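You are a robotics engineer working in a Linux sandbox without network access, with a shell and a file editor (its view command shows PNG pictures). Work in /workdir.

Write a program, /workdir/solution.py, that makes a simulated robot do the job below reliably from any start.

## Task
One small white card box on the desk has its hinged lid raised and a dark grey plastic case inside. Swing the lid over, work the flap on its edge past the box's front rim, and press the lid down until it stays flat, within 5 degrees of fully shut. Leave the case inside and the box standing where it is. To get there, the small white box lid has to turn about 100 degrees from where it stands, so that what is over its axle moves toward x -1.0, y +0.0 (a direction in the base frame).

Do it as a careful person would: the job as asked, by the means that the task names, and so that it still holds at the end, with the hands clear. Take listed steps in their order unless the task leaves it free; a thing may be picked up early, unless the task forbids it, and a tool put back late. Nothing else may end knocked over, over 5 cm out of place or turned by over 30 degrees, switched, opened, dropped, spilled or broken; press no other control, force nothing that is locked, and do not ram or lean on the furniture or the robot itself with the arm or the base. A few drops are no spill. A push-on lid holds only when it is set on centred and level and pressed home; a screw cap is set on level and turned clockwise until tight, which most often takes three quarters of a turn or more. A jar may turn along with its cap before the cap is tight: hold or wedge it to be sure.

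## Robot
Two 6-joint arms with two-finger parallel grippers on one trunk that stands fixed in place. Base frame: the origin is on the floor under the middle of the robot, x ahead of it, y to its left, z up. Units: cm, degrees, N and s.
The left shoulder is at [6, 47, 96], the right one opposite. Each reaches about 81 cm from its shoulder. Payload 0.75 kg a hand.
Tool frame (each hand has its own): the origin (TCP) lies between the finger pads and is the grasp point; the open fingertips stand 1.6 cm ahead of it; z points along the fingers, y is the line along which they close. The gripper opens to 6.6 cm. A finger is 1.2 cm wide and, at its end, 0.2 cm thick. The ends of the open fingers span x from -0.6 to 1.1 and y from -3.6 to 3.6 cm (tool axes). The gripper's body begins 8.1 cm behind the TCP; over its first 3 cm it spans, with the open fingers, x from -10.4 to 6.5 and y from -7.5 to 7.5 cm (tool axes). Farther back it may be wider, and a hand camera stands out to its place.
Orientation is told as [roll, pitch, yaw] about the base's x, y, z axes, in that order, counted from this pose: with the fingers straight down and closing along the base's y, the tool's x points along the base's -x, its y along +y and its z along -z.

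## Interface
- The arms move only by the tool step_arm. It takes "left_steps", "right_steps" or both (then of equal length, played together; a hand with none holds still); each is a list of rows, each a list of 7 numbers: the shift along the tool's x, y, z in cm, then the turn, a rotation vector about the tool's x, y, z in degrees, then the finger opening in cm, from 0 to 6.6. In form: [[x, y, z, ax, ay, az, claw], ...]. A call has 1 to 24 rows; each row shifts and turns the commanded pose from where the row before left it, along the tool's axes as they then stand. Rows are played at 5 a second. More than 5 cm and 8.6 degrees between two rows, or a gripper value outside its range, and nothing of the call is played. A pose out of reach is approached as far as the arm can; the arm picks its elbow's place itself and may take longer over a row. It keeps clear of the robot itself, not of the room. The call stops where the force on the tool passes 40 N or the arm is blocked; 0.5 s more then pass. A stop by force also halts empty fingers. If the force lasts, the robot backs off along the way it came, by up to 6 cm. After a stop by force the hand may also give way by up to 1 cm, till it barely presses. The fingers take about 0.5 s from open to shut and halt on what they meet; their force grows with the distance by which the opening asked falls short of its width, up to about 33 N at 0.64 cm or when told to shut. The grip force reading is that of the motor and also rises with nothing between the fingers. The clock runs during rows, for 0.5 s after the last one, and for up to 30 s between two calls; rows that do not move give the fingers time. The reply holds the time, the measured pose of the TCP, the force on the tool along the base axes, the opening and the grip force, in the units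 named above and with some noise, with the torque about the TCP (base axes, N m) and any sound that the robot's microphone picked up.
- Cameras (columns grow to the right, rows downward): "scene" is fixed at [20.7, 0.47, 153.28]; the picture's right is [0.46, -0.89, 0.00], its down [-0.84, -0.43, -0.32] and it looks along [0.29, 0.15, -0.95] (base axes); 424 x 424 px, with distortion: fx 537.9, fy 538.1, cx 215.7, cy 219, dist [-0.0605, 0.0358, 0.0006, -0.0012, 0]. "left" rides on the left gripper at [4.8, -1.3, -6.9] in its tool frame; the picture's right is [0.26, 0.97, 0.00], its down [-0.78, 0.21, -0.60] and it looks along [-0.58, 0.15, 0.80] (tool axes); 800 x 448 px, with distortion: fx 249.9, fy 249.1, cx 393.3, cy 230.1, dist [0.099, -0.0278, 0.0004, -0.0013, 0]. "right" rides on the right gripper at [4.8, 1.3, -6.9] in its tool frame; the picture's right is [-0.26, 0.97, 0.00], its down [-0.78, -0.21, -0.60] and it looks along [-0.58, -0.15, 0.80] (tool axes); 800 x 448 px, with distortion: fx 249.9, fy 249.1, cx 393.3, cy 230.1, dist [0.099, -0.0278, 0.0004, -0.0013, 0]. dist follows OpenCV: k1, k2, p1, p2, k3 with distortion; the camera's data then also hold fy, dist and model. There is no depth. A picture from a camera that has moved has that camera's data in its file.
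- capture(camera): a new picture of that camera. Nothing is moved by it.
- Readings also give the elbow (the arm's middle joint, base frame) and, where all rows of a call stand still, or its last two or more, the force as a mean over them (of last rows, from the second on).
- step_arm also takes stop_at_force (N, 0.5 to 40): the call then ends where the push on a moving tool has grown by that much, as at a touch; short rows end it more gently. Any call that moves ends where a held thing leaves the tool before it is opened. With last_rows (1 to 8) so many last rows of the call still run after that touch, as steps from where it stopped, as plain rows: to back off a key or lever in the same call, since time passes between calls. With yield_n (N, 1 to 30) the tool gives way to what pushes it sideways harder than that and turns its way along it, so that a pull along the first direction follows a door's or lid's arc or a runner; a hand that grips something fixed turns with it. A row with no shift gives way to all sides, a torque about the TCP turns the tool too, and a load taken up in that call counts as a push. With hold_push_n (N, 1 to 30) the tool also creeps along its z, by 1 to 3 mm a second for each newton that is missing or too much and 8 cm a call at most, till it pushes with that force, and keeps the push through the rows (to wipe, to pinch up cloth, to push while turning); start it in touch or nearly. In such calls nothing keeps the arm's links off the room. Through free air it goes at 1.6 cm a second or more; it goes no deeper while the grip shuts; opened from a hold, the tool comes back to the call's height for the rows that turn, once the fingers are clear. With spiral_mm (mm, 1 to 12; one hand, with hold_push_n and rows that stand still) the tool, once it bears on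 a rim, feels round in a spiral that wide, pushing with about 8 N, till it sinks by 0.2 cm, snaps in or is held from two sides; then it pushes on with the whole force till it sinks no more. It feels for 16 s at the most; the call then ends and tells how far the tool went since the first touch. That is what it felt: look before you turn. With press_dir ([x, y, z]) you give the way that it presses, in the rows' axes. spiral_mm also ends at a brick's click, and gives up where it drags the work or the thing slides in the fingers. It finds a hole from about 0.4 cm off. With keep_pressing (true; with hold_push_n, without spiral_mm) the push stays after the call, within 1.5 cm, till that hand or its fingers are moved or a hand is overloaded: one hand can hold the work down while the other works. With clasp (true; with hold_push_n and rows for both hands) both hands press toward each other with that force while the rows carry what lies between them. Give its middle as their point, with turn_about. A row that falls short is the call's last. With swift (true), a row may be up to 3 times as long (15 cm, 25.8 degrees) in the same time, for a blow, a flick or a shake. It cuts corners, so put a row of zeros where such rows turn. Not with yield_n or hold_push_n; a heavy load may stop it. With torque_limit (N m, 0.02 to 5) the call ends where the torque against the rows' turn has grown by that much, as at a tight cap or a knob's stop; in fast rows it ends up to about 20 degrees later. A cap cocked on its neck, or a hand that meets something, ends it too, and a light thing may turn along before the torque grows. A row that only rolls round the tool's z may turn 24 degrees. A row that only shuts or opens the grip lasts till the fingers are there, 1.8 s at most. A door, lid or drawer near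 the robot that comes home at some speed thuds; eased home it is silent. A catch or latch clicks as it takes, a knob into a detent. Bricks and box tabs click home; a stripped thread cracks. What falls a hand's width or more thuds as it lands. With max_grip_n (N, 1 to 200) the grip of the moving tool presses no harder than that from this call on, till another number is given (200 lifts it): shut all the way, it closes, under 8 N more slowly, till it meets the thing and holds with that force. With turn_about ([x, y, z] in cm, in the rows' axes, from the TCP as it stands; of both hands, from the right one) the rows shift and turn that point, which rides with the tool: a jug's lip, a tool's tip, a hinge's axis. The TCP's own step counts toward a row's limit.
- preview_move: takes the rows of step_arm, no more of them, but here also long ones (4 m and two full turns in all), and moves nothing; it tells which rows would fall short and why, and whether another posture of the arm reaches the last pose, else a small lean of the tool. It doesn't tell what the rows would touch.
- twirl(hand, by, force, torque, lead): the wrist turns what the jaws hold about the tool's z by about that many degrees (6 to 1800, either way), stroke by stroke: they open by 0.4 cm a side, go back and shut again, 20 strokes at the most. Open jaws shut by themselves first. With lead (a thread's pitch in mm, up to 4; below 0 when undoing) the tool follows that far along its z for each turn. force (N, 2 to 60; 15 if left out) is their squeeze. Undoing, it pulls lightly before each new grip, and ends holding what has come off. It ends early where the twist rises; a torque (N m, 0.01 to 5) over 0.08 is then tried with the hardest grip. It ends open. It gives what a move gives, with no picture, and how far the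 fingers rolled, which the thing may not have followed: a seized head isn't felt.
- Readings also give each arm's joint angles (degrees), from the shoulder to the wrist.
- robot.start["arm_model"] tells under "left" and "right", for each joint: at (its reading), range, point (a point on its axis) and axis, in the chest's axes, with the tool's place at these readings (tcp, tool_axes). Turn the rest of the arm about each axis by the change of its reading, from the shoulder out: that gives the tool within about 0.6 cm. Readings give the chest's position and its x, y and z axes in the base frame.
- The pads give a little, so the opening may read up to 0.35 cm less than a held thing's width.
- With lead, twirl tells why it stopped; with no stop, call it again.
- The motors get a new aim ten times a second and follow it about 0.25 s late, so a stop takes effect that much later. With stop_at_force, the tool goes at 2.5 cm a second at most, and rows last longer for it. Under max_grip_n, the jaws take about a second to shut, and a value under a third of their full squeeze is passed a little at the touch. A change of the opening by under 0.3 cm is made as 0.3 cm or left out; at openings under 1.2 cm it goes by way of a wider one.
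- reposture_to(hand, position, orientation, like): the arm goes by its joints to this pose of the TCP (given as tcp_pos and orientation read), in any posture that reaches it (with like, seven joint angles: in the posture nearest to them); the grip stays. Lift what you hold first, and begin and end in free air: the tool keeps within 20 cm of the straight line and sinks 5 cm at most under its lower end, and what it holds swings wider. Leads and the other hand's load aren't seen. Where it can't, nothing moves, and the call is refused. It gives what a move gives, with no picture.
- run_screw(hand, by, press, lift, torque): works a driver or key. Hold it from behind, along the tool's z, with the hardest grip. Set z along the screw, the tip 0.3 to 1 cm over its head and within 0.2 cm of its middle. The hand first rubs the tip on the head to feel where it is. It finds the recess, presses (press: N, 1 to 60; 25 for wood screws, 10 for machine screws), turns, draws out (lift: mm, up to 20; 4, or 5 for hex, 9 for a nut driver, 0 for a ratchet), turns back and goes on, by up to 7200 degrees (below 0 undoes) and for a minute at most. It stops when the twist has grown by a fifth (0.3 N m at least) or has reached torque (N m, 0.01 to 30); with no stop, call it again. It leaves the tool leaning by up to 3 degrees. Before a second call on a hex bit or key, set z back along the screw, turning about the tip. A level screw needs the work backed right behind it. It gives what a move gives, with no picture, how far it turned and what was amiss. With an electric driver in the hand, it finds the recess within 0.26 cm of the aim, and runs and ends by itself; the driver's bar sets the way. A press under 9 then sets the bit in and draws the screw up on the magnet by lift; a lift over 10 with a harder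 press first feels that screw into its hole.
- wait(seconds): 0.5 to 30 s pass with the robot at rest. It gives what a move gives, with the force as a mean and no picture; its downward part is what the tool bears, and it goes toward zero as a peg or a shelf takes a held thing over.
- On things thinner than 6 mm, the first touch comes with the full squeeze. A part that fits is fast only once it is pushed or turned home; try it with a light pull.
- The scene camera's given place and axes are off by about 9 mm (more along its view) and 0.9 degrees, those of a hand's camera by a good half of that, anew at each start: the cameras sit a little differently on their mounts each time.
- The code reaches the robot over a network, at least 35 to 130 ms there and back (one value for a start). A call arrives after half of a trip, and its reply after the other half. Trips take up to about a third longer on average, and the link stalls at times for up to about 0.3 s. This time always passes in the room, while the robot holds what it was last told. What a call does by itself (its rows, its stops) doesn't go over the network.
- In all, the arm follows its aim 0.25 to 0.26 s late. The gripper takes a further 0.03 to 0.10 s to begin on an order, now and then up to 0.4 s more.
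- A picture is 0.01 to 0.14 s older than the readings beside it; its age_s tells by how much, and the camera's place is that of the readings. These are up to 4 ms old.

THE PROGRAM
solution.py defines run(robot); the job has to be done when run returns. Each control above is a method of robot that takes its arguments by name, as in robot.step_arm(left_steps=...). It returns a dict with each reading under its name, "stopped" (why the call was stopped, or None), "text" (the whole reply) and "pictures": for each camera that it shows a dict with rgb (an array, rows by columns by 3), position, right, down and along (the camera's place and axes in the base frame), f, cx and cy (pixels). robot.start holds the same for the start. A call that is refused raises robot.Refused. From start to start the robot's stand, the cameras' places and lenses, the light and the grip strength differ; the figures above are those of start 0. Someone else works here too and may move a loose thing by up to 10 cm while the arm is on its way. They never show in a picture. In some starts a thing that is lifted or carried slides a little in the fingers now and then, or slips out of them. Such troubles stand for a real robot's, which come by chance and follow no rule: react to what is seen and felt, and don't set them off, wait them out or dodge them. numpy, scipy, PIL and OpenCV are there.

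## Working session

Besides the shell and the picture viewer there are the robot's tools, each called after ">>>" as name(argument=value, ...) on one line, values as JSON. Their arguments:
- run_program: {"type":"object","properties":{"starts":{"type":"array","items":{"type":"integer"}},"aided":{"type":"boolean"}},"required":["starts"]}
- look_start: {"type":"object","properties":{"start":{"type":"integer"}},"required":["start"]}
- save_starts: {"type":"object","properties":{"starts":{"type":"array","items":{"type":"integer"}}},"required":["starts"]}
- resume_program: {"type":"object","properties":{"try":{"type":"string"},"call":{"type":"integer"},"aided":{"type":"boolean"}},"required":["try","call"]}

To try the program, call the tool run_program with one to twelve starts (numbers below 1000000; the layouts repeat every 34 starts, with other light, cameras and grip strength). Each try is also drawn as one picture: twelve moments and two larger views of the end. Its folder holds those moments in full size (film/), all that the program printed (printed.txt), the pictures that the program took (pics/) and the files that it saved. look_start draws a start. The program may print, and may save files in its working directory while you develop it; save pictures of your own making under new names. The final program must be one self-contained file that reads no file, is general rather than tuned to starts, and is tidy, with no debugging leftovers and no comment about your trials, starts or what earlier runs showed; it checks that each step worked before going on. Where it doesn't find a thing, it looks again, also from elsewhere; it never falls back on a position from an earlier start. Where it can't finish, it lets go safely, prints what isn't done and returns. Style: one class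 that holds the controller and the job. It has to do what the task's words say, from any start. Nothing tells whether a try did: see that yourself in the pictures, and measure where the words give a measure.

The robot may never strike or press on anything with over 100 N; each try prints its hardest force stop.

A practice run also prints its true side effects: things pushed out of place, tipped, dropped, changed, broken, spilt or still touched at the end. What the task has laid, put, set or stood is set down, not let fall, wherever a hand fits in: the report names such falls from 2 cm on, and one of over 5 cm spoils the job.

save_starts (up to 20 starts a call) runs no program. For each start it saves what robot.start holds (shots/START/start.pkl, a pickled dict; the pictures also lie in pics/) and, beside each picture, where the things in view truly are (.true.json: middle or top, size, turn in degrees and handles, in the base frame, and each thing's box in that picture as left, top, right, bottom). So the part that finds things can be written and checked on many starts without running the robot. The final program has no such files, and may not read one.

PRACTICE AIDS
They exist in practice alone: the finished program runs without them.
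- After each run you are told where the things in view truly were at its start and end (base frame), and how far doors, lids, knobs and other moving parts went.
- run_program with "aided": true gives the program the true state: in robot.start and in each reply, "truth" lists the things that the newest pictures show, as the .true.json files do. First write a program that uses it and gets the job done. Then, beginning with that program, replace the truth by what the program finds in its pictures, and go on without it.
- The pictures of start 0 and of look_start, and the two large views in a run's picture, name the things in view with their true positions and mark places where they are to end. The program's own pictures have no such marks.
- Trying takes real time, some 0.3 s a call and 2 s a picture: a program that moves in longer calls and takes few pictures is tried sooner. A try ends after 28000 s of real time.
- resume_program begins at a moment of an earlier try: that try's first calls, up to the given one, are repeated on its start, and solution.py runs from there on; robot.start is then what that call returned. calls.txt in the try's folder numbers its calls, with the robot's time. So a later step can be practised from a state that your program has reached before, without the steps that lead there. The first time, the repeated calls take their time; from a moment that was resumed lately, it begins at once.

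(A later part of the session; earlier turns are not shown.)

>>> run_program(starts=[4080,4081,4082,4083,4084,4085,4086,4087,4088,4089,4090,4091])

```text
start 4080: the program ran to its end; ended at 109 s after 81 calls; force stops 0; side effects: none; picture: runs/045_start4080/film.png
truly, at the start (base frame, cm): small white box lid middle [54.0, 6.1, 76.4], turned to 99.6 degrees (shut 0.0, open 150.0); small white box tuck flap middle [54.1, 6.1, 79.5], turned to -36.6 degrees (shut -40.0, open 20.0); board case middle [50.5, 6.0, 72.0], turned -90.0 degrees; small white box middle [50.4, 6.0, 71.9], turned -90.0 degrees; brown camera box middle [55.5, 5.1, 73.0], turned -91.0 degrees; brown camera box lid middle [57.0, 5.1, 73.0], turned to -0.0 degrees (shut 0.0, open 150.0); right ear cup middle [66.7, 3.1, 75.6], turned to 0.0 degrees (shut 0.0, open 25.0); headphones middle [69.6, -3.9, 74.4], turned -90.0 degrees; left ear cup middle [72.5, 3.1, 75.6], turned to -0.0 degrees (shut 0.0, open -25.0); desk crank middle [40.7, 9.6, 60.2], turned to -0.0 degrees (shut 0.0, open 14400.0); computer mouse middle [45.8, 35.5, 59.0], turned -77.0 degrees; headphone pouch middle [74.5, 0.9, 71.2], turned -90.0 degrees; mouse mat middle [48.9, 35.4, 56.9], turned -90.0 degrees; right speaker grille middle [81.1, 28.3, 84.9], turned -91.0 degrees; right key middle [39.6, 47.0, 59.3], slid to -0.0 (shut 0.0, open 0.4)
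truly, at the end (base frame, cm): small white box lid middle [50.6, 6.3, 73.3], turned to -0.0 degrees (shut 0.0, open 150.0); small white box middle [50.6, 6.3, 71.9], turned -88.0 degrees; brown camera box middle [55.5, 5.1, 73.0], turned -91.0 degrees; brown camera box lid middle [57.0, 5.1, 73.0], turned to -0.0 degrees (shut 0.0, open 150.0); computer mouse middle [45.8, 35.5, 59.0], turned -77.0 degrees; desk crank middle [40.7, 9.6, 60.2], turned to -0.0 degrees (shut 0.0, open 14400.0); right key middle [39.6, 47.0, 59.3], slid to -0.0 (shut 0.0, open 0.4)
truly, parts that move: small white box lid turns from 0 (shut) to 150 (open) degrees: 99.6 at the start, -0 to 99.6 on the way, -0 at the end; small white box tuck flap turns from -40 (shut) to 20 (open) degrees: -36.6 at the start, -36.9 to 20 on the way, -0.2 at the end; brown camera box lid turns from 0 (shut) to 150 (open) degrees: -0 at the start, -0 to -0 on the way, -0 at the end; right ear cup turns from 0 (shut) to 25 (open) degrees: 0 at the start, 0 to 0 on the way, 0 at the end; left ear cup turns from 0 (shut) to -25 (open) degrees: -0 at the start, -0 to -0 on the way, -0 at the end; desk crank turns from 0 (shut) to 14400 (open) degrees: -0 at the start, -0 to -0 on the way, -0 at the end; right key slides from 0 (shut) to 4 (open) mm: -0 at the start, -0 to -0 on the way, -0 at the end; down key slides from 0 (shut) to 4 (open) mm: -0 at the start, -0 to -0 on the way, -0 at the end
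The box is shut: its flap is inside and its lid 0.0 degrees from flat.

start 4081: the program ran to its end; ended at 116 s after 86 calls; force stops 0; side effects: none; picture: runs/045_start4081/film.png
truly, at the start (base frame, cm): small white box lid middle [49.0, -3.9, 76.4], turned to 99.6 degrees (shut 0.0, open 150.0); small white box tuck flap middle [49.1, -3.9, 79.5], turned to -36.6 degrees (shut -40.0, open 20.0); headphones middle [64.6, -13.9, 74.4], turned -90.0 degrees; right ear cup middle [61.7, -6.9, 75.6], turned to 0.0 degrees (shut 0.0, open 25.0); brown camera box middle [50.5, -4.9, 73.0], turned -91.0 degrees; brown camera box lid middle [52.0, -4.9, 73.0], turned to -0.0 degrees (shut 0.0, open 150.0); board case middle [45.5, -4.0, 72.0], turned -90.0 degrees; small white box middle [45.4, -4.0, 71.9], turned -90.0 degrees; left ear cup middle [67.5, -6.9, 75.6], turned to -0.0 degrees (shut 0.0, open -25.0); headphone pouch middle [69.5, -9.2, 71.2], turned -90.0 degrees; desk crank middle [35.7, -0.4, 60.2], turned to -0.0 degrees (shut 0.0, open 14400.0)
truly, at the end (base frame, cm): small white box lid middle [45.7, -4.1, 73.3], turned to -0.0 degrees (shut 0.0, open 150.0); brown camera box middle [50.7, -4.9, 73.0], turned -87.0 degrees; small white box middle [45.7, -4.1, 71.9], turned -84.0 degrees; wooden writing slope middle [50.7, 52.4, 74.1], turned -89.0 degrees; brown camera box lid middle [52.2, -4.8, 73.0], turned to -0.0 degrees (shut 0.0, open 150.0); headphones middle [64.6, -13.9, 74.4], turned -90.0 degrees; right ear cup middle [61.7, -6.9, 75.6], turned to 0.0 degrees (shut 0.0, open 25.0); computer mouse middle [40.8, 25.5, 59.0], turned -77.0 degrees; mouse mat middle [43.9, 25.4, 56.9], turned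 -90.0 degrees; right speaker grille middle [76.1, 18.3, 84.9], turned -91.0 degrees; left ear cup middle [67.5, -6.9, 75.6], turned to -0.0 degrees (shut 0.0, open -25.0)
truly, parts that move: small white box lid turns from 0 (shut) to 150 (open) degrees: 99.6 at the start, -0 to 99.6 on the way, -0 at the end; small white box tuck flap turns from -40 (shut) to 20 (open) degrees: -36.6 at the start, -36.9 to 20 on the way, -0.2 at the end; right ear cup turns from 0 (shut) to 25 (open) degrees: 0 at the start, 0 to 0 on the way, 0 at the end; brown camera box lid turns from 0 (shut) to 150 (open) degrees: -0 at the start, -0 to -0 on the way, -0 at the end; left ear cup turns from 0 (shut) to -25 (open) degrees: -0 at the start, -0 to -0 on the way, -0 at the end; desk crank turns from 0 (shut) to 14400 (open) degrees: -0 at the start, -0 to -0 on the way, -0 at the end; right key slides from 0 (shut) to 4 (open) mm: -0 at the start, -0 to -0 on the way, -0 at the end; down key slides from 0 (shut) to 4 (open) mm: -0 at the start, -0 to -0 on the way, -0 at the end
The box is shut: its flap is inside and its lid 0.3 degrees from flat.

start 4082: the program ran to its end; ended at 109 s after 82 calls; force stops 0; side effects: none; picture: runs/045_start4082/film.png
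truly, at the start (base frame, cm): small white box lid middle [49.0, 1.1, 76.4], turned to 99.6 degrees (shut 0.0, open 150.0); small white box tuck flap middle [49.1, 1.1, 79.5], turned to -36.6 degrees (shut -40.0, open 20.0); board case middle [45.5, 1.0, 72.0], turned -90.0 degrees; brown camera box middle [50.5, 0.1, 73.0], turned -91.0 degrees; small white box middle [45.4, 1.0, 71.9], turned -90.0 degrees; right ear cup middle [61.7, -1.9, 75.6], turned to 0.0 degrees (shut 0.0, open 25.0); headphones middle [64.6, -8.9, 74.4], turned -90.0 degrees; left ear cup middle [67.5, -1.9, 75.6], turned to -0.0 degrees (shut 0.0, open -25.0); headphone pouch middle [69.5, -4.2, 71.2], turned -90.0 degrees; desk crank middle [35.7, 4.6, 60.2], turned to -0.0 degrees (shut 0.0, open 14400.0); computer mouse middle [40.8, 30.5, 59.0], turned -77.0 degrees; right speaker grille middle [76.1, 23.3, 84.9], turned -91.0 degrees; mouse mat middle [43.9, 30.4, 56.9], turned -90.0 degrees; right key middle [34.6, 42.0, 59.3], slid to -0.0 (shut 0.0, open 0.4)
truly, at the end (base frame, cm): small white box lid middle [45.6, 1.3, 73.3], turned to 0.3 degrees (shut 0.0, open 150.0); small white box middle [45.6, 1.3, 71.9], turned -89.0 degrees; brown camera box middle [50.5, 0.1, 73.0], turned -91.0 degrees; computer mouse middle [40.8, 30.5, 59.0], turned -77.0 degrees; brown camera box lid middle [52.0, 0.1, 73.0], turned to -0.0 degrees (shut 0.0, open 150.0); wooden writing slope middle [50.7, 57.4, 74.1], turned -89.0 degrees; headphones middle [64.6, -8.9, 74.4], turned -90.0 degrees; right speaker grille middle [76.1, 23.3, 84.9], turned -91.0 degrees; right key middle [34.6, 42.0, 59.3], slid to -0.0 (shut 0.0, open 0.4); Up key middle [36.5, 43.9, 59.4], slid to -0.0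 (shut 0.0, open 0.4); down key middle [34.6, 43.9, 59.3], slid to -0.0 (shut 0.0, open 0.4); mouse mat middle [43.9, 30.4, 56.9], turned -90.0 degrees; right ear cup middle [61.7, -1.9, 75.6], turned to 0.0 degrees (shut 0.0, open 25.0); left key middle [34.6, 45.8, 59.3], slid to -0.0 (shut 0.0, open 0.4)
truly, parts that move: small white box lid turns from 0 (shut) to 150 (open) degrees: 99.6 at the start, 0.3 to 99.6 on the way, 0.3 at the end; small white box tuck flap turns from -40 (shut) to 20 (open) degrees: -36.6 at the start, -36.9 to 20 on the way, 0.1 at the end; right ear cup turns from 0 (shut) to 25 (open) degrees: 0 at the start, 0 to 0 on the way, 0 at the end; left ear cup turns from 0 (shut) to -25 (open) degrees: -0 at the start, -0 to -0 on the way, -0 at the end; desk crank turns from 0 (shut) to 14400 (open) degrees: -0 at the start, -0 to -0 on the way, -0 at the end; right key slides from 0 (shut) to 4 (open) mm: -0 at the start, -0 to -0 on the way, -0 at the end; Up key slides from 0 (shut) to 4 (open) mm: -0 at the start, -0 to -0 on the way, -0 at the end; down key slides from 0 (shut) to 4 (open) mm: -0 at the start, -0 to -0 on the way, -0 at the end
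The box is shut: its flap is inside and its lid 0.7 degrees from flat.

start 4083: the program ran to its end; ended at 127 s after 94 calls; force stops 0; side effects: none; picture: runs/045_start4083/film.png
truly, at the start (base frame, cm): small white box lid middle [54.0, 6.1, 76.4], turned to 99.6 degrees (shut 0.0, open 150.0); small white box tuck flap middle [54.1, 6.1, 79.5], turned to -36.6 degrees (shut -40.0, open 20.0); board case middle [50.5, 6.0, 72.0], turned -90.0 degrees; small white box middle [50.4, 6.0, 71.9], turned -90.0 degrees; right clamp knob middle [42.7, 23.7, 63.7], turned to 0.0 degrees (shut 0.0, open 90.0); brown camera box middle [55.5, 5.1, 73.0], turned -91.0 degrees; brown camera box lid middle [57.0, 5.1, 73.0], turned to -0.0 degrees (shut 0.0, open 150.0); desk crank middle [40.7, 9.6, 60.2], turned to -0.0 degrees (shut 0.0, open 14400.0); right ear cup middle [66.7, 3.1, 75.6], turned to 0.0 degrees (shut 0.0, open 25.0); computer mouse middle [45.8, 35.5, 59.0], turned -77.0 degrees
truly, at the end (base frame, cm): small white box lid middle [50.5, 6.1, 73.3], turned to -0.0 degrees (shut 0.0, open 150.0); small white box middle [50.5, 6.1, 71.9], turned -87.0 degrees; brown camera box middle [55.5, 5.1, 73.0], turned -91.0 degrees; brown camera box lid middle [57.0, 5.1, 73.0], turned to -0.0 degrees (shut 0.0, open 150.0); computer mouse middle [45.8, 35.5, 59.0], turned -77.0 degrees; desk crank middle [40.7, 9.6, 60.2], turned to -0.0 degrees (shut 0.0, open 14400.0); right key middle [39.6, 47.0, 59.3], slid to -0.0 (shut 0.0, open 0.4)
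truly, parts that move: small white box lid turns from 0 (shut) to 150 (open) degrees: 99.6 at the start, -0 to 99.6 on the way, -0 at the end; small white box tuck flap turns from -40 (shut) to 20 (open) degrees: -36.6 at the start, -36.9 to 19.1 on the way, -0.2 at the end; right clamp knob turns from 0 (shut) to 90 (open) degrees: 0 at the start, 0 to 0 on the way, 0 at the end; brown camera box lid turns from 0 (shut) to 150 (open) degrees: -0 at the start, -0 to -0 on the way, -0 at the end; desk crank turns from 0 (shut) to 14400 (open) degrees: -0 at the start, -0 to -0 on the way, -0 at the end; right ear cup turns from 0 (shut) to 25 (open) degrees: 0 at the start, 0 to 0 on the way, 0 at the end; left ear cup turns from 0 (shut) to -25 (open) degrees: -0 at the start, -0 to -0 on the way, -0 at the end; right key slides from 0 (shut) to 4 (open) mm: -0 at the start, -0 to -0 on the way, -0 at the end
The box is shut: its flap is inside and its lid 0.0 degrees from flat.

start 4084: the program ran to its end; ended at 113 s after 84 calls; force stops 0; side effects: none; picture: runs/045_start4084/film.png
truly, at the start (base frame, cm): small white box lid middle [49.0, -3.9, 76.4], turned to 99.6 degrees (shut 0.0, open 150.0); small white box tuck flap middle [49.1, -3.9, 79.5], turned to -36.6 degrees (shut -40.0, open 20.0); board case middle [45.5, -4.0, 72.0], turned -90.0 degrees; small white box middle [45.4, -4.0, 71.9], turned -90.0 degrees; brown camera box middle [50.5, -4.9, 73.0], turned -91.0 degrees; brown camera box lid middle [52.0, -4.9, 73.0], turned to -0.0 degrees (shut 0.0, open 150.0); right ear cup middle [61.7, -6.9, 75.6], turned to 0.0 degrees (shut 0.0, open 25.0); headphones middle [64.6, -13.9, 74.4], turned -90.0 degrees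; desk crank middle [35.7, -0.4, 60.2], turned to -0.0 degrees (shut 0.0, open 14400.0); left ear cup middle [67.5, -6.9, 75.6], turned to -0.0 degrees (shut 0.0, open -25.0); computer mouse middle [40.8, 25.5, 59.0], turned -77.0 degrees
truly, at the end (base frame, cm): small white box lid middle [45.5, -3.8, 73.3], turned to -0.0 degrees (shut 0.0, open 150.0); brown camera box middle [50.5, -4.9, 73.0], turned -91.0 degrees; small white box middle [45.5, -3.8, 71.9], turned -90.0 degrees; brown camera box lid middle [52.0, -4.9, 73.0], turned to -0.0 degrees (shut 0.0, open 150.0); wooden writing slope middle [50.7, 52.4, 74.1], turned -89.0 degrees; headphones middle [64.6, -13.9, 74.4], turned -90.0 degrees; right ear cup middle [61.7, -6.9, 75.6], turned to 0.0 degrees (shut 0.0, open 25.0); right key middle [34.6, 37.0, 59.3], slid to -0.0 (shut 0.0, open 0.4); computer mouse middle [40.8, 25.5, 59.0], turned -77.0 degrees; Up key middle [36.5, 38.9, 59.4], slid to -0.0 (shut 0.0, open 0.4); down key middle [34.6, 38.9, 59.3], slid to -0.0 (shut 0.0, open 0.4); left key middle [34.6, 40.8, 59.3], slid to -0.0 (shut 0.0, open 0.4); right ctrl key middle [34.6, 43.4, 59.3], slid to -0.0 (shut 0.0, open 0.4); right speaker grille middle [76.1, 18.3, 84.9], turned -91.0 degrees; mouse mat middle [43.9, 25.4, 56.9], turned -90.0 degrees; right shift key middle [36.6, 44.8, 59.4], slid to -0.0 (shut 0.0, open 0.4)
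truly, parts that move: small white box lid turns from 0 (shut) to 150 (open) degrees: 99.6 at the start, -0 to 99.6 on the way, -0 at the end; small white box tuck flap turns from -40 (shut) to 20 (open) degrees: -36.6 at the start, -36.9 to 20 on the way, -0.2 at the end; brown camera box lid turns from 0 (shut) to 150 (open) degrees: -0 at the start, -0 to -0 on the way, -0 at the end; right ear cup turns from 0 (shut) to 25 (open) degrees: 0 at the start, 0 to 0 on the way, 0 at the end; desk crank turns from 0 (shut) to 14400 (open) degrees: -0 at the start, -0 to -0 on the way, -0 at the end; left ear cup turns from 0 (shut) to -25 (open) degrees: -0 at the start, -0 to -0 on the way, -0 at the end; right key slides from 0 (shut) to 4 (open) mm: -0 at the start, -0 to -0 on the way, -0 at the end; Up key slides from 0 (shut) to 4 (open) mm: -0 at the start, -0 to -0 on the way, -0 at the end
The box is shut: its flap is inside and its lid 0.3 degrees from flat.

start 4085: the program ran to its end; ended at 111 s after 80 calls; force stops 0; side effects: none; picture: runs/045_start4085/film.png
truly, at the start (base frame, cm): small white box lid middle [49.0, 1.1, 76.4], turned to 99.6 degrees (shut 0.0, open 150.0); small white box tuck flap middle [49.1, 1.1, 79.5], turned to -36.6 degrees (shut -40.0, open 20.0); board case middle [45.5, 1.0, 72.0], turned -90.0 degrees; brown camera box middle [50.5, 0.1, 73.0], turned -91.0 degrees; small white box middle [45.4, 1.0, 71.9], turned -90.0 degrees; brown camera box lid middle [52.0, 0.1, 73.0], turned to -0.0 degrees (shut 0.0, open 150.0); right ear cup middle [61.7, -1.9, 75.6], turned to 0.0 degrees (shut 0.0, open 25.0); headphones middle [64.6, -8.9, 74.4], turned -90.0 degrees; left ear cup middle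 [67.5, -1.9, 75.6], turned to -0.0 degrees (shut 0.0, open -25.0); headphone pouch middle [69.5, -4.2, 71.2], turned -90.0 degrees; desk crank middle [35.7, 4.6, 60.2], turned to -0.0 degrees (shut 0.0, open 14400.0)
truly, at the end (base frame, cm): small white box lid middle [45.4, 1.3, 73.3], turned to -0.0 degrees (shut 0.0, open 150.0); small white box middle [45.4, 1.3, 71.9], turned -91.0 degrees; brown camera box middle [50.5, 0.1, 73.0], turned -91.0 degrees; brown camera box lid middle [52.0, 0.1, 73.0], turned to -0.0 degrees (shut 0.0, open 150.0); computer mouse middle [40.8, 30.5, 59.0], turned -77.0 degrees; wooden writing slope middle [50.7, 57.4, 74.1], turned -89.0 degrees; headphones middle [64.6, -8.9, 74.4], turned -90.0 degrees; right speaker grille middle [76.1, 23.3, 84.9], turned -91.0 degrees; mouse mat middle [43.9, 30.4, 56.9], turned -90.0 degrees; right ear cup middle [61.7, -1.9, 75.6], turned to 0.0 degrees (shut 0.0, open 25.0)
truly, parts that move: small white box lid turns from 0 (shut) to 150 (open) degrees: 99.6 at the start, -0 to 99.6 on the way, -0 at the end; small white box tuck flap turns from -40 (shut) to 20 (open) degrees: -36.6 at the start, -36.9 to 20 on the way, -0.2 at the end; brown camera box lid turns from 0 (shut) to 150 (open) degrees: -0 at the start, -0 to -0 on the way, -0 at the end; right ear cup turns from 0 (shut) to 25 (open) degrees: 0 at the start, 0 to 0 on the way, 0 at the end; left ear cup turns from 0 (shut) to -25 (open) degrees: -0 at the start, -0 to -0 on the way, -0 at the end; desk crank turns from 0 (shut) to 14400 (open) degrees: -0 at the start, -0 to -0 on the way, -0 at the end; right key slides from 0 (shut) to 4 (open) mm: -0 at the start, -0 to -0 on the way, -0 at the end; down key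 slides from 0 (shut) to 4 (open) mm: -0 at the start, -0 to -0 on the way, -0 at the end
The box is shut: its flap is inside and its lid 0.0 degrees from flat.

start 4086: the program ran to its end; ended at 116 s after 88 calls; force stops 0; side effects: none; picture: runs/045_start4086/film.png
truly, at the start (base frame, cm): small white box lid middle [54.0, 6.1, 76.4], turned to 99.6 degrees (shut 0.0, open 150.0); small white box tuck flap middle [54.1, 6.1, 79.5], turned to -36.6 degrees (shut -40.0, open 20.0); board case middle [50.5, 6.0, 72.0], turned -90.0 degrees; small white box middle [50.4, 6.0, 71.9], turned -90.0 degrees; brown camera box middle [55.5, 5.1, 73.0], turned -91.0 degrees; brown camera box lid middle [57.0, 5.1, 73.0], turned to -0.0 degrees (shut 0.0, open 150.0); computer mouse middle [45.8, 35.5, 59.0], turned -77.0 degrees; right ear cup middle [66.7, 3.1, 75.6], turned to 0.0 degrees (shut 0.0, open 25.0); headphones middle [69.6, -3.9, 74.4], turned -90.0 degrees; mouse mat middle [48.9, 35.4, 56.9], turned -90.0 degrees; desk crank middle [40.7, 9.6, 60.2], turned to -0.0 degrees (shut 0.0, open 14400.0); right key middle [39.6, 47.0, 59.3], slid to -0.0 (shut 0.0, open 0.4); down key middle [39.6, 48.9, 59.3], slid to -0.0 (shut 0.0, open 0.4); left key middle [39.6, 50.8, 59.3], slid to -0.0 (shut 0.0, open 0.4); right speaker grille middle [81.1, 28.3, 84.9], turned -91.0 degrees; left ear cup middle [72.5, 3.1, 75.6], turned to -0.0 degrees (shut 0.0, open -25.0)
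truly, at the end (base frame, cm): small white box lid middle [50.5, 6.3, 73.3], turned to -0.0 degrees (shut 0.0, open 150.0); small white box middle [50.5, 6.3, 71.9], turned -89.0 degrees; brown camera box middle [55.5, 5.1, 73.0], turned -91.0 degrees; brown camera box lid middle [57.0, 5.1, 73.0], turned to -0.0 degrees (shut 0.0, open 150.0); desk crank middle [40.7, 9.6, 60.2], turned to -0.0 degrees (shut 0.0, open 14400.0)
truly, parts that move: small white box lid turns from 0 (shut) to 150 (open) degrees: 99.6 at the start, -0 to 99.6 on the way, -0 at the end; small white box tuck flap turns from -40 (shut) to 20 (open) degrees: -36.6 at the start, -36.9 to 20 on the way, -0.2 at the end; brown camera box lid turns from 0 (shut) to 150 (open) degrees: -0 at the start, -0 to -0 on the way, -0 at the end; right ear cup turns from 0 (shut) to 25 (open) degrees: 0 at the start, 0 to 0 on the way, 0 at the end; desk crank turns from 0 (shut) to 14400 (open) degrees: -0 at the start, -0 to -0 on the way, -0 at the end; right key slides from 0 (shut) to 4 (open) mm: -0 at the start, -0 to -0 on the way, -0 at the end; down key slides from 0 (shut) to 4 (open) mm: -0 at the start, -0 to -0 on the way, -0 at the end; left key slides from 0 (shut) to 4 (open) mm: -0 at the start, -0 to -0 on the way, -0 at the end
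The box is shut: its flap is inside and its lid 0.1 degrees from flat.

start 4087: the program ran to its end; ended at 114 s after 82 calls; force stops 0; side effects: none; picture: runs/045_start4087/film.png
truly, at the start (base frame, cm): small white box lid middle [49.0, -3.9, 76.4], turned to 99.6 degrees (shut 0.0, open 150.0); small white box tuck flap middle [49.1, -3.9, 79.5], turned to -36.6 degrees (shut -40.0, open 20.0); board case middle [45.5, -4.0, 72.0], turned -90.0 degrees; small white box middle [45.4, -4.0, 71.9], turned -90.0 degrees; brown camera box middle [50.5, -4.9, 73.0], turned -91.0 degrees; brown camera box lid middle [52.0, -4.9, 73.0], turned to -0.0 degrees (shut 0.0, open 150.0); right ear cup middle [61.7, -6.9, 75.6], turned to 0.0 degrees (shut 0.0, open 25.0); computer mouse middle [40.8, 25.5, 59.0], turned -77.0 degrees; desk crank middle [35.7, -0.4, 60.2], turned to -0.0 degrees (shut 0.0, open 14400.0); headphones middle [64.6, -13.9, 74.4], turned -90.0 degrees; right speaker grille middle [76.1, 18.3, 84.9], turned -91.0 degrees; mouse mat middle [43.9, 25.4, 56.9], turned -90.0 degrees; left ear cup middle [67.5, -6.9, 75.6], turned to -0.0 degrees (shut 0.0, open -25.0); headphone pouch middle [69.5, -9.2, 71.2], turned -90.0 degrees; wooden writing slope middle [50.7, 52.4, 74.1], turned -89.0 degrees
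truly, at the end (base frame, cm): small white box lid middle [45.5, -3.7, 73.3], turned to -0.0 degrees (shut 0.0, open 150.0); brown camera box middle [50.5, -4.9, 73.0], turned -91.0 degrees; small white box middle [45.5, -3.7, 71.9], turned -91.0 degrees; wooden writing slope middle [50.7, 52.4, 74.1], turned -89.0 degrees; brown camera box lid middle [52.0, -4.9, 73.0], turned to -0.0 degrees (shut 0.0, open 150.0); headphones middle [64.6, -13.9, 74.4], turned -90.0 degrees; right ear cup middle [61.7, -6.9, 75.6], turned to 0.0 degrees (shut 0.0, open 25.0); computer mouse middle [40.8, 25.5, 59.0], turned -77.0 degrees; mouse mat middle [43.9, 25.4, 56.9], turned -90.0 degrees; right speaker grille middle [76.1, 18.3, 84.9], turned -91.0 degrees; left ear cup middle [67.5, -6.9, 75.6], turned to -0.0 degrees (shut 0.0, open -25.0)
truly, parts that move: small white box lid turns from 0 (shut) to 150 (open) degrees: 99.6 at the start, -0 to 99.6 on the way, -0 at the end; small white box tuck flap turns from -40 (shut) to 20 (open) degrees: -36.6 at the start, -36.9 to 20 on the way, -0.2 at the end; brown camera box lid turns from 0 (shut) to 150 (open) degrees: -0 at the start, -0 to -0 on the way, -0 at the end; right ear cup turns from 0 (shut) to 25 (open) degrees: 0 at the start, 0 to 0 on the way, 0 at the end; desk crank turns from 0 (shut) to 14400 (open) degrees: -0 at the start, -0 to -0 on the way, -0 at the end; left ear cup turns from 0 (shut) to -25 (open) degrees: -0 at the start, -0 to -0 on the way, -0 at the end
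The box is shut: its flap is inside and its lid 1.1 degrees from flat.

start 4088: the program ran to its end; ended at 121 s after 88 calls; force stops 0; side effects: none; picture: runs/045_start4088/film.png
truly, at the start (base frame, cm): small white box lid middle [49.0, 1.1, 76.4], turned to 99.6 degrees (shut 0.0, open 150.0); small white box tuck flap middle [49.1, 1.1, 79.5], turned to -36.6 degrees (shut -40.0, open 20.0); board case middle [45.5, 1.0, 72.0], turned -90.0 degrees; small white box middle [45.4, 1.0, 71.9], turned -90.0 degrees; brown camera box middle [50.5, 0.1, 73.0], turned -91.0 degrees; brown camera box lid middle [52.0, 0.1, 73.0], turned to -0.0 degrees (shut 0.0, open 150.0); right ear cup middle [61.7, -1.9, 75.6], turned to 0.0 degrees (shut 0.0, open 25.0); right speaker grille middle [76.1, 23.3, 84.9], turned -91.0 degrees; headphones middle [64.6, -8.9, 74.4], turned -90.0 degrees; desk crank middle [35.7, 4.6, 60.2], turned to -0.0 degrees (shut 0.0, open 14400.0); computer mouse middle [40.8, 30.5, 59.0], turned -77.0 degrees
truly, at the end (base frame, cm): small white box lid middle [45.8, 1.0, 73.3], turned to -0.0 degrees (shut 0.0, open 150.0); small white box middle [45.8, 1.0, 71.9], turned -85.0 degrees; brown camera box middle [50.6, 0.1, 73.0], turned -87.0 degrees; wooden writing slope middle [50.7, 57.4, 74.1], turned -89.0 degrees; computer mouse middle [40.8, 30.5, 59.0], turned -77.0 degrees; brown camera box lid middle [52.1, 0.2, 73.0], turned to -0.0 degrees (shut 0.0, open 150.0); headphones middle [64.6, -8.9, 74.4], turned -90.0 degrees; right key middle [34.6, 42.0, 59.3], slid to -0.0 (shut 0.0, open 0.4); right speaker grille middle [76.1, 23.3, 84.9], turned -91.0 degrees; Up key middle [36.5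, 43.9, 59.4], slid to -0.0 (shut 0.0, open 0.4); down key middle [34.6, 43.9, 59.3], slid to -0.0 (shut 0.0, open 0.4); mouse mat middle [43.9, 30.4, 56.9], turned -90.0 degrees; right ear cup middle [61.7, -1.9, 75.6], turned to 0.0 degrees (shut 0.0, open 25.0)
truly, parts that move: small white box lid turns from 0 (shut) to 150 (open) degrees: 99.6 at the start, -0 to 99.6 on the way, -0 at the end; small white box tuck flap turns from -40 (shut) to 20 (open) degrees: -36.6 at the start, -36.9 to 20 on the way, -0.2 at the end; brown camera box lid turns from 0 (shut) to 150 (open) degrees: -0 at the start, -0 to -0 on the way, -0 at the end; right ear cup turns from 0 (shut) to 25 (open) degrees: 0 at the start, 0 to 0 on the way, 0 at the end; desk crank turns from 0 (shut) to 14400 (open) degrees: -0 at the start, -0 to -0 on the way, -0 at the end; right key slides from 0 (shut) to 4 (open) mm: -0 at the start, -0 to -0 on the way, -0 at the end; Up key slides from 0 (shut) to 4 (open) mm: -0 at the start, -0 to -0 on the way, -0 at the end; down key slides from 0 (shut) to 4 (open) mm: -0 at the start, -0 to -0 on the way, -0 at the end
The box is shut: its flap is inside and its lid 0.0 degrees from flat.

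start 4089: the program ran to its end; ended at 114 s after 86 calls; force stops 0; side effects: none; picture: runs/045_start4089/film.png
truly, at the start (base frame, cm): small white box lid middle [54.0, 6.1, 76.4], turned to 99.6 degrees (shut 0.0, open 150.0); small white box tuck flap middle [54.1, 6.1, 79.5], turned to -36.6 degrees (shut -40.0, open 20.0); board case middle [50.5, 6.0, 72.0], turned -90.0 degrees; small white box middle [50.4, 6.0, 71.9], turned -90.0 degrees; brown camera box middle [55.5, 5.1, 73.0], turned -91.0 degrees; brown camera box lid middle [57.0, 5.1, 73.0], turned to -0.0 degrees (shut 0.0, open 150.0); desk crank middle [40.7, 9.6, 60.2], turned to -0.0 degrees (shut 0.0, open 14400.0); right ear cup middle [66.7, 3.1, 75.6], turned to 0.0 degrees (shut 0.0, open 25.0); headphones middle [69.6, -3.9, 74.4], turned -90.0 degrees
truly, at the end (base frame, cm): small white box lid middle [50.6, 6.2, 73.3], turned to -0.0 degrees (shut 0.0, open 150.0); small white box middle [50.6, 6.2, 71.9], turned -90.0 degrees; brown camera box middle [55.5, 5.1, 73.0], turned -91.0 degrees; brown camera box lid middle [57.0, 5.1, 73.0], turned to -0.0 degrees (shut 0.0, open 150.0); computer mouse middle [45.8, 35.5, 59.0], turned -77.0 degrees; desk crank middle [40.7, 9.6, 60.2], turned to -0.0 degrees (shut 0.0, open 14400.0)
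truly, parts that move: small white box lid turns from 0 (shut) to 150 (open) degrees: 99.6 at the start, -0 to 99.6 on the way, -0 at the end; small white box tuck flap turns from -40 (shut) to 20 (open) degrees: -36.6 at the start, -36.9 to 20 on the way, -0.2 at the end; brown camera box lid turns from 0 (shut) to 150 (open) degrees: -0 at the start, -0 to -0 on the way, -0 at the end; desk crank turns from 0 (shut) to 14400 (open) degrees: -0 at the start, -0 to -0 on the way, -0 at the end; right ear cup turns from 0 (shut) to 25 (open) degrees: 0 at the start, 0 to 0 on the way, 0 at the end; left ear cup turns from 0 (shut) to -25 (open) degrees: -0 at the start, -0 to -0 on the way, -0 at the end; right key slides from 0 (shut) to 4 (open) mm: -0 at the start, -0 to -0 on the way, -0 at the end; down key slides from 0 (shut) to 4 (open) mm: -0 at the start, -0 to -0 on the way, -0 at the end
The box is shut: its flap is inside and its lid 0.0 degrees from flat.

start 4090: the program ran to its end; ended at 120 s after 88 calls; force stops 0; side effects: none; picture: runs/045_start4090/film.png
truly, at the start (base frame, cm): small white box lid middle [49.0, -3.9, 76.4], turned to 99.6 degrees (shut 0.0, open 150.0); small white box tuck flap middle [49.1, -3.9, 79.5], turned to -36.6 degrees (shut -40.0, open 20.0); board case middle [45.5, -4.0, 72.0], turned -90.0 degrees; small white box middle [45.4, -4.0, 71.9], turned -90.0 degrees; brown camera box middle [50.5, -4.9, 73.0], turned -91.0 degrees; brown camera box lid middle [52.0, -4.9, 73.0], turned to -0.0 degrees (shut 0.0, open 150.0); right ear cup middle [61.7, -6.9, 75.6], turned to 0.0 degrees (shut 0.0, open 25.0); headphones middle [64.6, -13.9, 74.4], turned -90.0 degrees; right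 speaker grille middle [76.1, 18.3, 84.9], turned -91.0 degrees; desk crank middle [35.7, -0.4, 60.2], turned to -0.0 degrees (shut 0.0, open 14400.0); left ear cup middle [67.5, -6.9, 75.6], turned to -0.0 degrees (shut 0.0, open -25.0); computer mouse middle [40.8, 25.5, 59.0], turned -77.0 degrees; mouse mat middle [43.9, 25.4, 56.9], turned -90.0 degrees; headphone pouch middle [69.5, -9.2, 71.2], turned -90.0 degrees
truly, at the end (base frame, cm): small white box lid middle [45.7, -4.0, 73.3], turned to -0.0 degrees (shut 0.0, open 150.0); brown camera box middle [50.5, -4.9, 73.0], turned -90.0 degrees; small white box middle [45.7, -4.0, 71.9], turned -87.0 degrees; brown camera box lid middle [52.0, -4.9, 73.0], turned to -0.0 degrees (shut 0.0, open 150.0); wooden writing slope middle [50.7, 52.4, 74.1], turned -89.0 degrees; headphones middle [64.6, -13.9, 74.4], turned -90.0 degrees; right ear cup middle [61.7, -6.9, 75.6], turned to 0.0 degrees (shut 0.0, open 25.0); computer mouse middle [40.8, 25.5, 59.0], turned -77.0 degrees; mouse mat middle [43.9, 25.4, 56.9], turned -90.0 degrees; right speaker grille middle [76.1, 18.3, 84.9], turned -91.0 degrees; left ear cup middle [67.5, -6.9, 75.6], turned to -0.0 degrees (shut 0.0, open -25.0)
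truly, parts that move: small white box lid turns from 0 (shut) to 150 (open) degrees: 99.6 at the start, -0 to 99.6 on the way, -0 at the end; small white box tuck flap turns from -40 (shut) to 20 (open) degrees: -36.6 at the start, -36.9 to 20 on the way, -0.2 at the end; brown camera box lid turns from 0 (shut) to 150 (open) degrees: -0 at the start, -0 to -0 on the way, -0 at the end; right ear cup turns from 0 (shut) to 25 (open) degrees: 0 at the start, 0 to 0 on the way, 0 at the end; desk crank turns from 0 (shut) to 14400 (open) degrees: -0 at the start, -0 to -0 on the way, -0 at the end; left ear cup turns from 0 (shut) to -25 (open) degrees: -0 at the start, -0 to -0 on the way, -0 at the end
The box is shut: its flap is inside and its lid 0.0 degrees from flat.

start 4091: the program ran to its end; ended at 109 s after 84 calls; force stops 0; side effects: none; picture: runs/045_start4091/film.png
truly, at the start (base frame, cm): small white box lid middle [49.0, 1.1, 76.4], turned to 99.6 degrees (shut 0.0, open 150.0); small white box tuck flap middle [49.1, 1.1, 79.5], turned to -36.6 degrees (shut -40.0, open 20.0); board case middle [45.5, 1.0, 72.0], turned -90.0 degrees; small white box middle [45.4, 1.0, 71.9], turned -90.0 degrees; brown camera box middle [50.5, 0.1, 73.0], turned -91.0 degrees; brown camera box lid middle [52.0, 0.1, 73.0], turned to -0.0 degrees (shut 0.0, open 150.0); right ear cup middle [61.7, -1.9, 75.6], turned to 0.0 degrees (shut 0.0, open 25.0); headphones middle [64.6, -8.9, 74.4], turned -90.0 degrees; right speaker grille middle [76.1, 23.3, 84.9], turned -91.0 degrees; desk crank middle [35.7, 4.6, 60.2], turned to -0.0 degrees (shut 0.0, open 14400.0); left ear cup middle [67.5, -1.9, 75.6], turned to -0.0 degrees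 (shut 0.0, open -25.0); computer mouse middle [40.8, 30.5, 59.0], turned -77.0 degrees
truly, at the end (base frame, cm): small white box lid middle [45.3, 1.3, 73.3], turned to -0.0 degrees (shut 0.0, open 150.0); small white box middle [45.3, 1.3, 71.9], turned -90.0 degrees; brown camera box middle [50.5, 0.1, 73.0], turned -91.0 degrees; computer mouse middle [40.8, 30.5, 59.0], turned -77.0 degrees; brown camera box lid middle [52.0, 0.1, 73.0], turned to -0.0 degrees (shut 0.0, open 150.0); wooden writing slope middle [50.7, 57.4, 74.1], turned -89.0 degrees; headphones middle [64.6, -8.9, 74.4], turned -90.0 degrees; right speaker grille middle [76.1, 23.3, 84.9], turned -91.0 degrees; right ear cup middle [61.7, -1.9, 75.6], turned to 0.0 degrees (shut 0.0, open 25.0); mouse mat middle [43.9, 30.4, 56.9], turned -90.0 degrees
truly, parts that move: small white box lid turns from 0 (shut) to 150 (open) degrees: 99.6 at the start, -0 to 99.6 on the way, -0 at the end; small white box tuck flap turns from -40 (shut) to 20 (open) degrees: -36.6 at the start, -36.9 to 20 on the way, -0.2 at the end; brown camera box lid turns from 0 (shut) to 150 (open) degrees: -0 at the start, -0 to -0 on the way, -0 at the end; right ear cup turns from 0 (shut) to 25 (open) degrees: 0 at the start, 0 to 0 on the way, 0 at the end; desk crank turns from 0 (shut) to 14400 (open) degrees: -0 at the start, -0 to -0 on the way, -0 at the end; left ear cup turns from 0 (shut) to -25 (open) degrees: -0 at the start, -0 to -0 on the way, -0 at the end; right key slides from 0 (shut) to 4 (open) mm: -0 at the start, -0 to -0 on the way, -0 at the end; Up key slides from 0 (shut) to 4 (open) mm: -0 at the start, -0 to -0 on the way, -0 at the end
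The box is shut: its flap is inside and its lid 0.0 degrees from flat.
```

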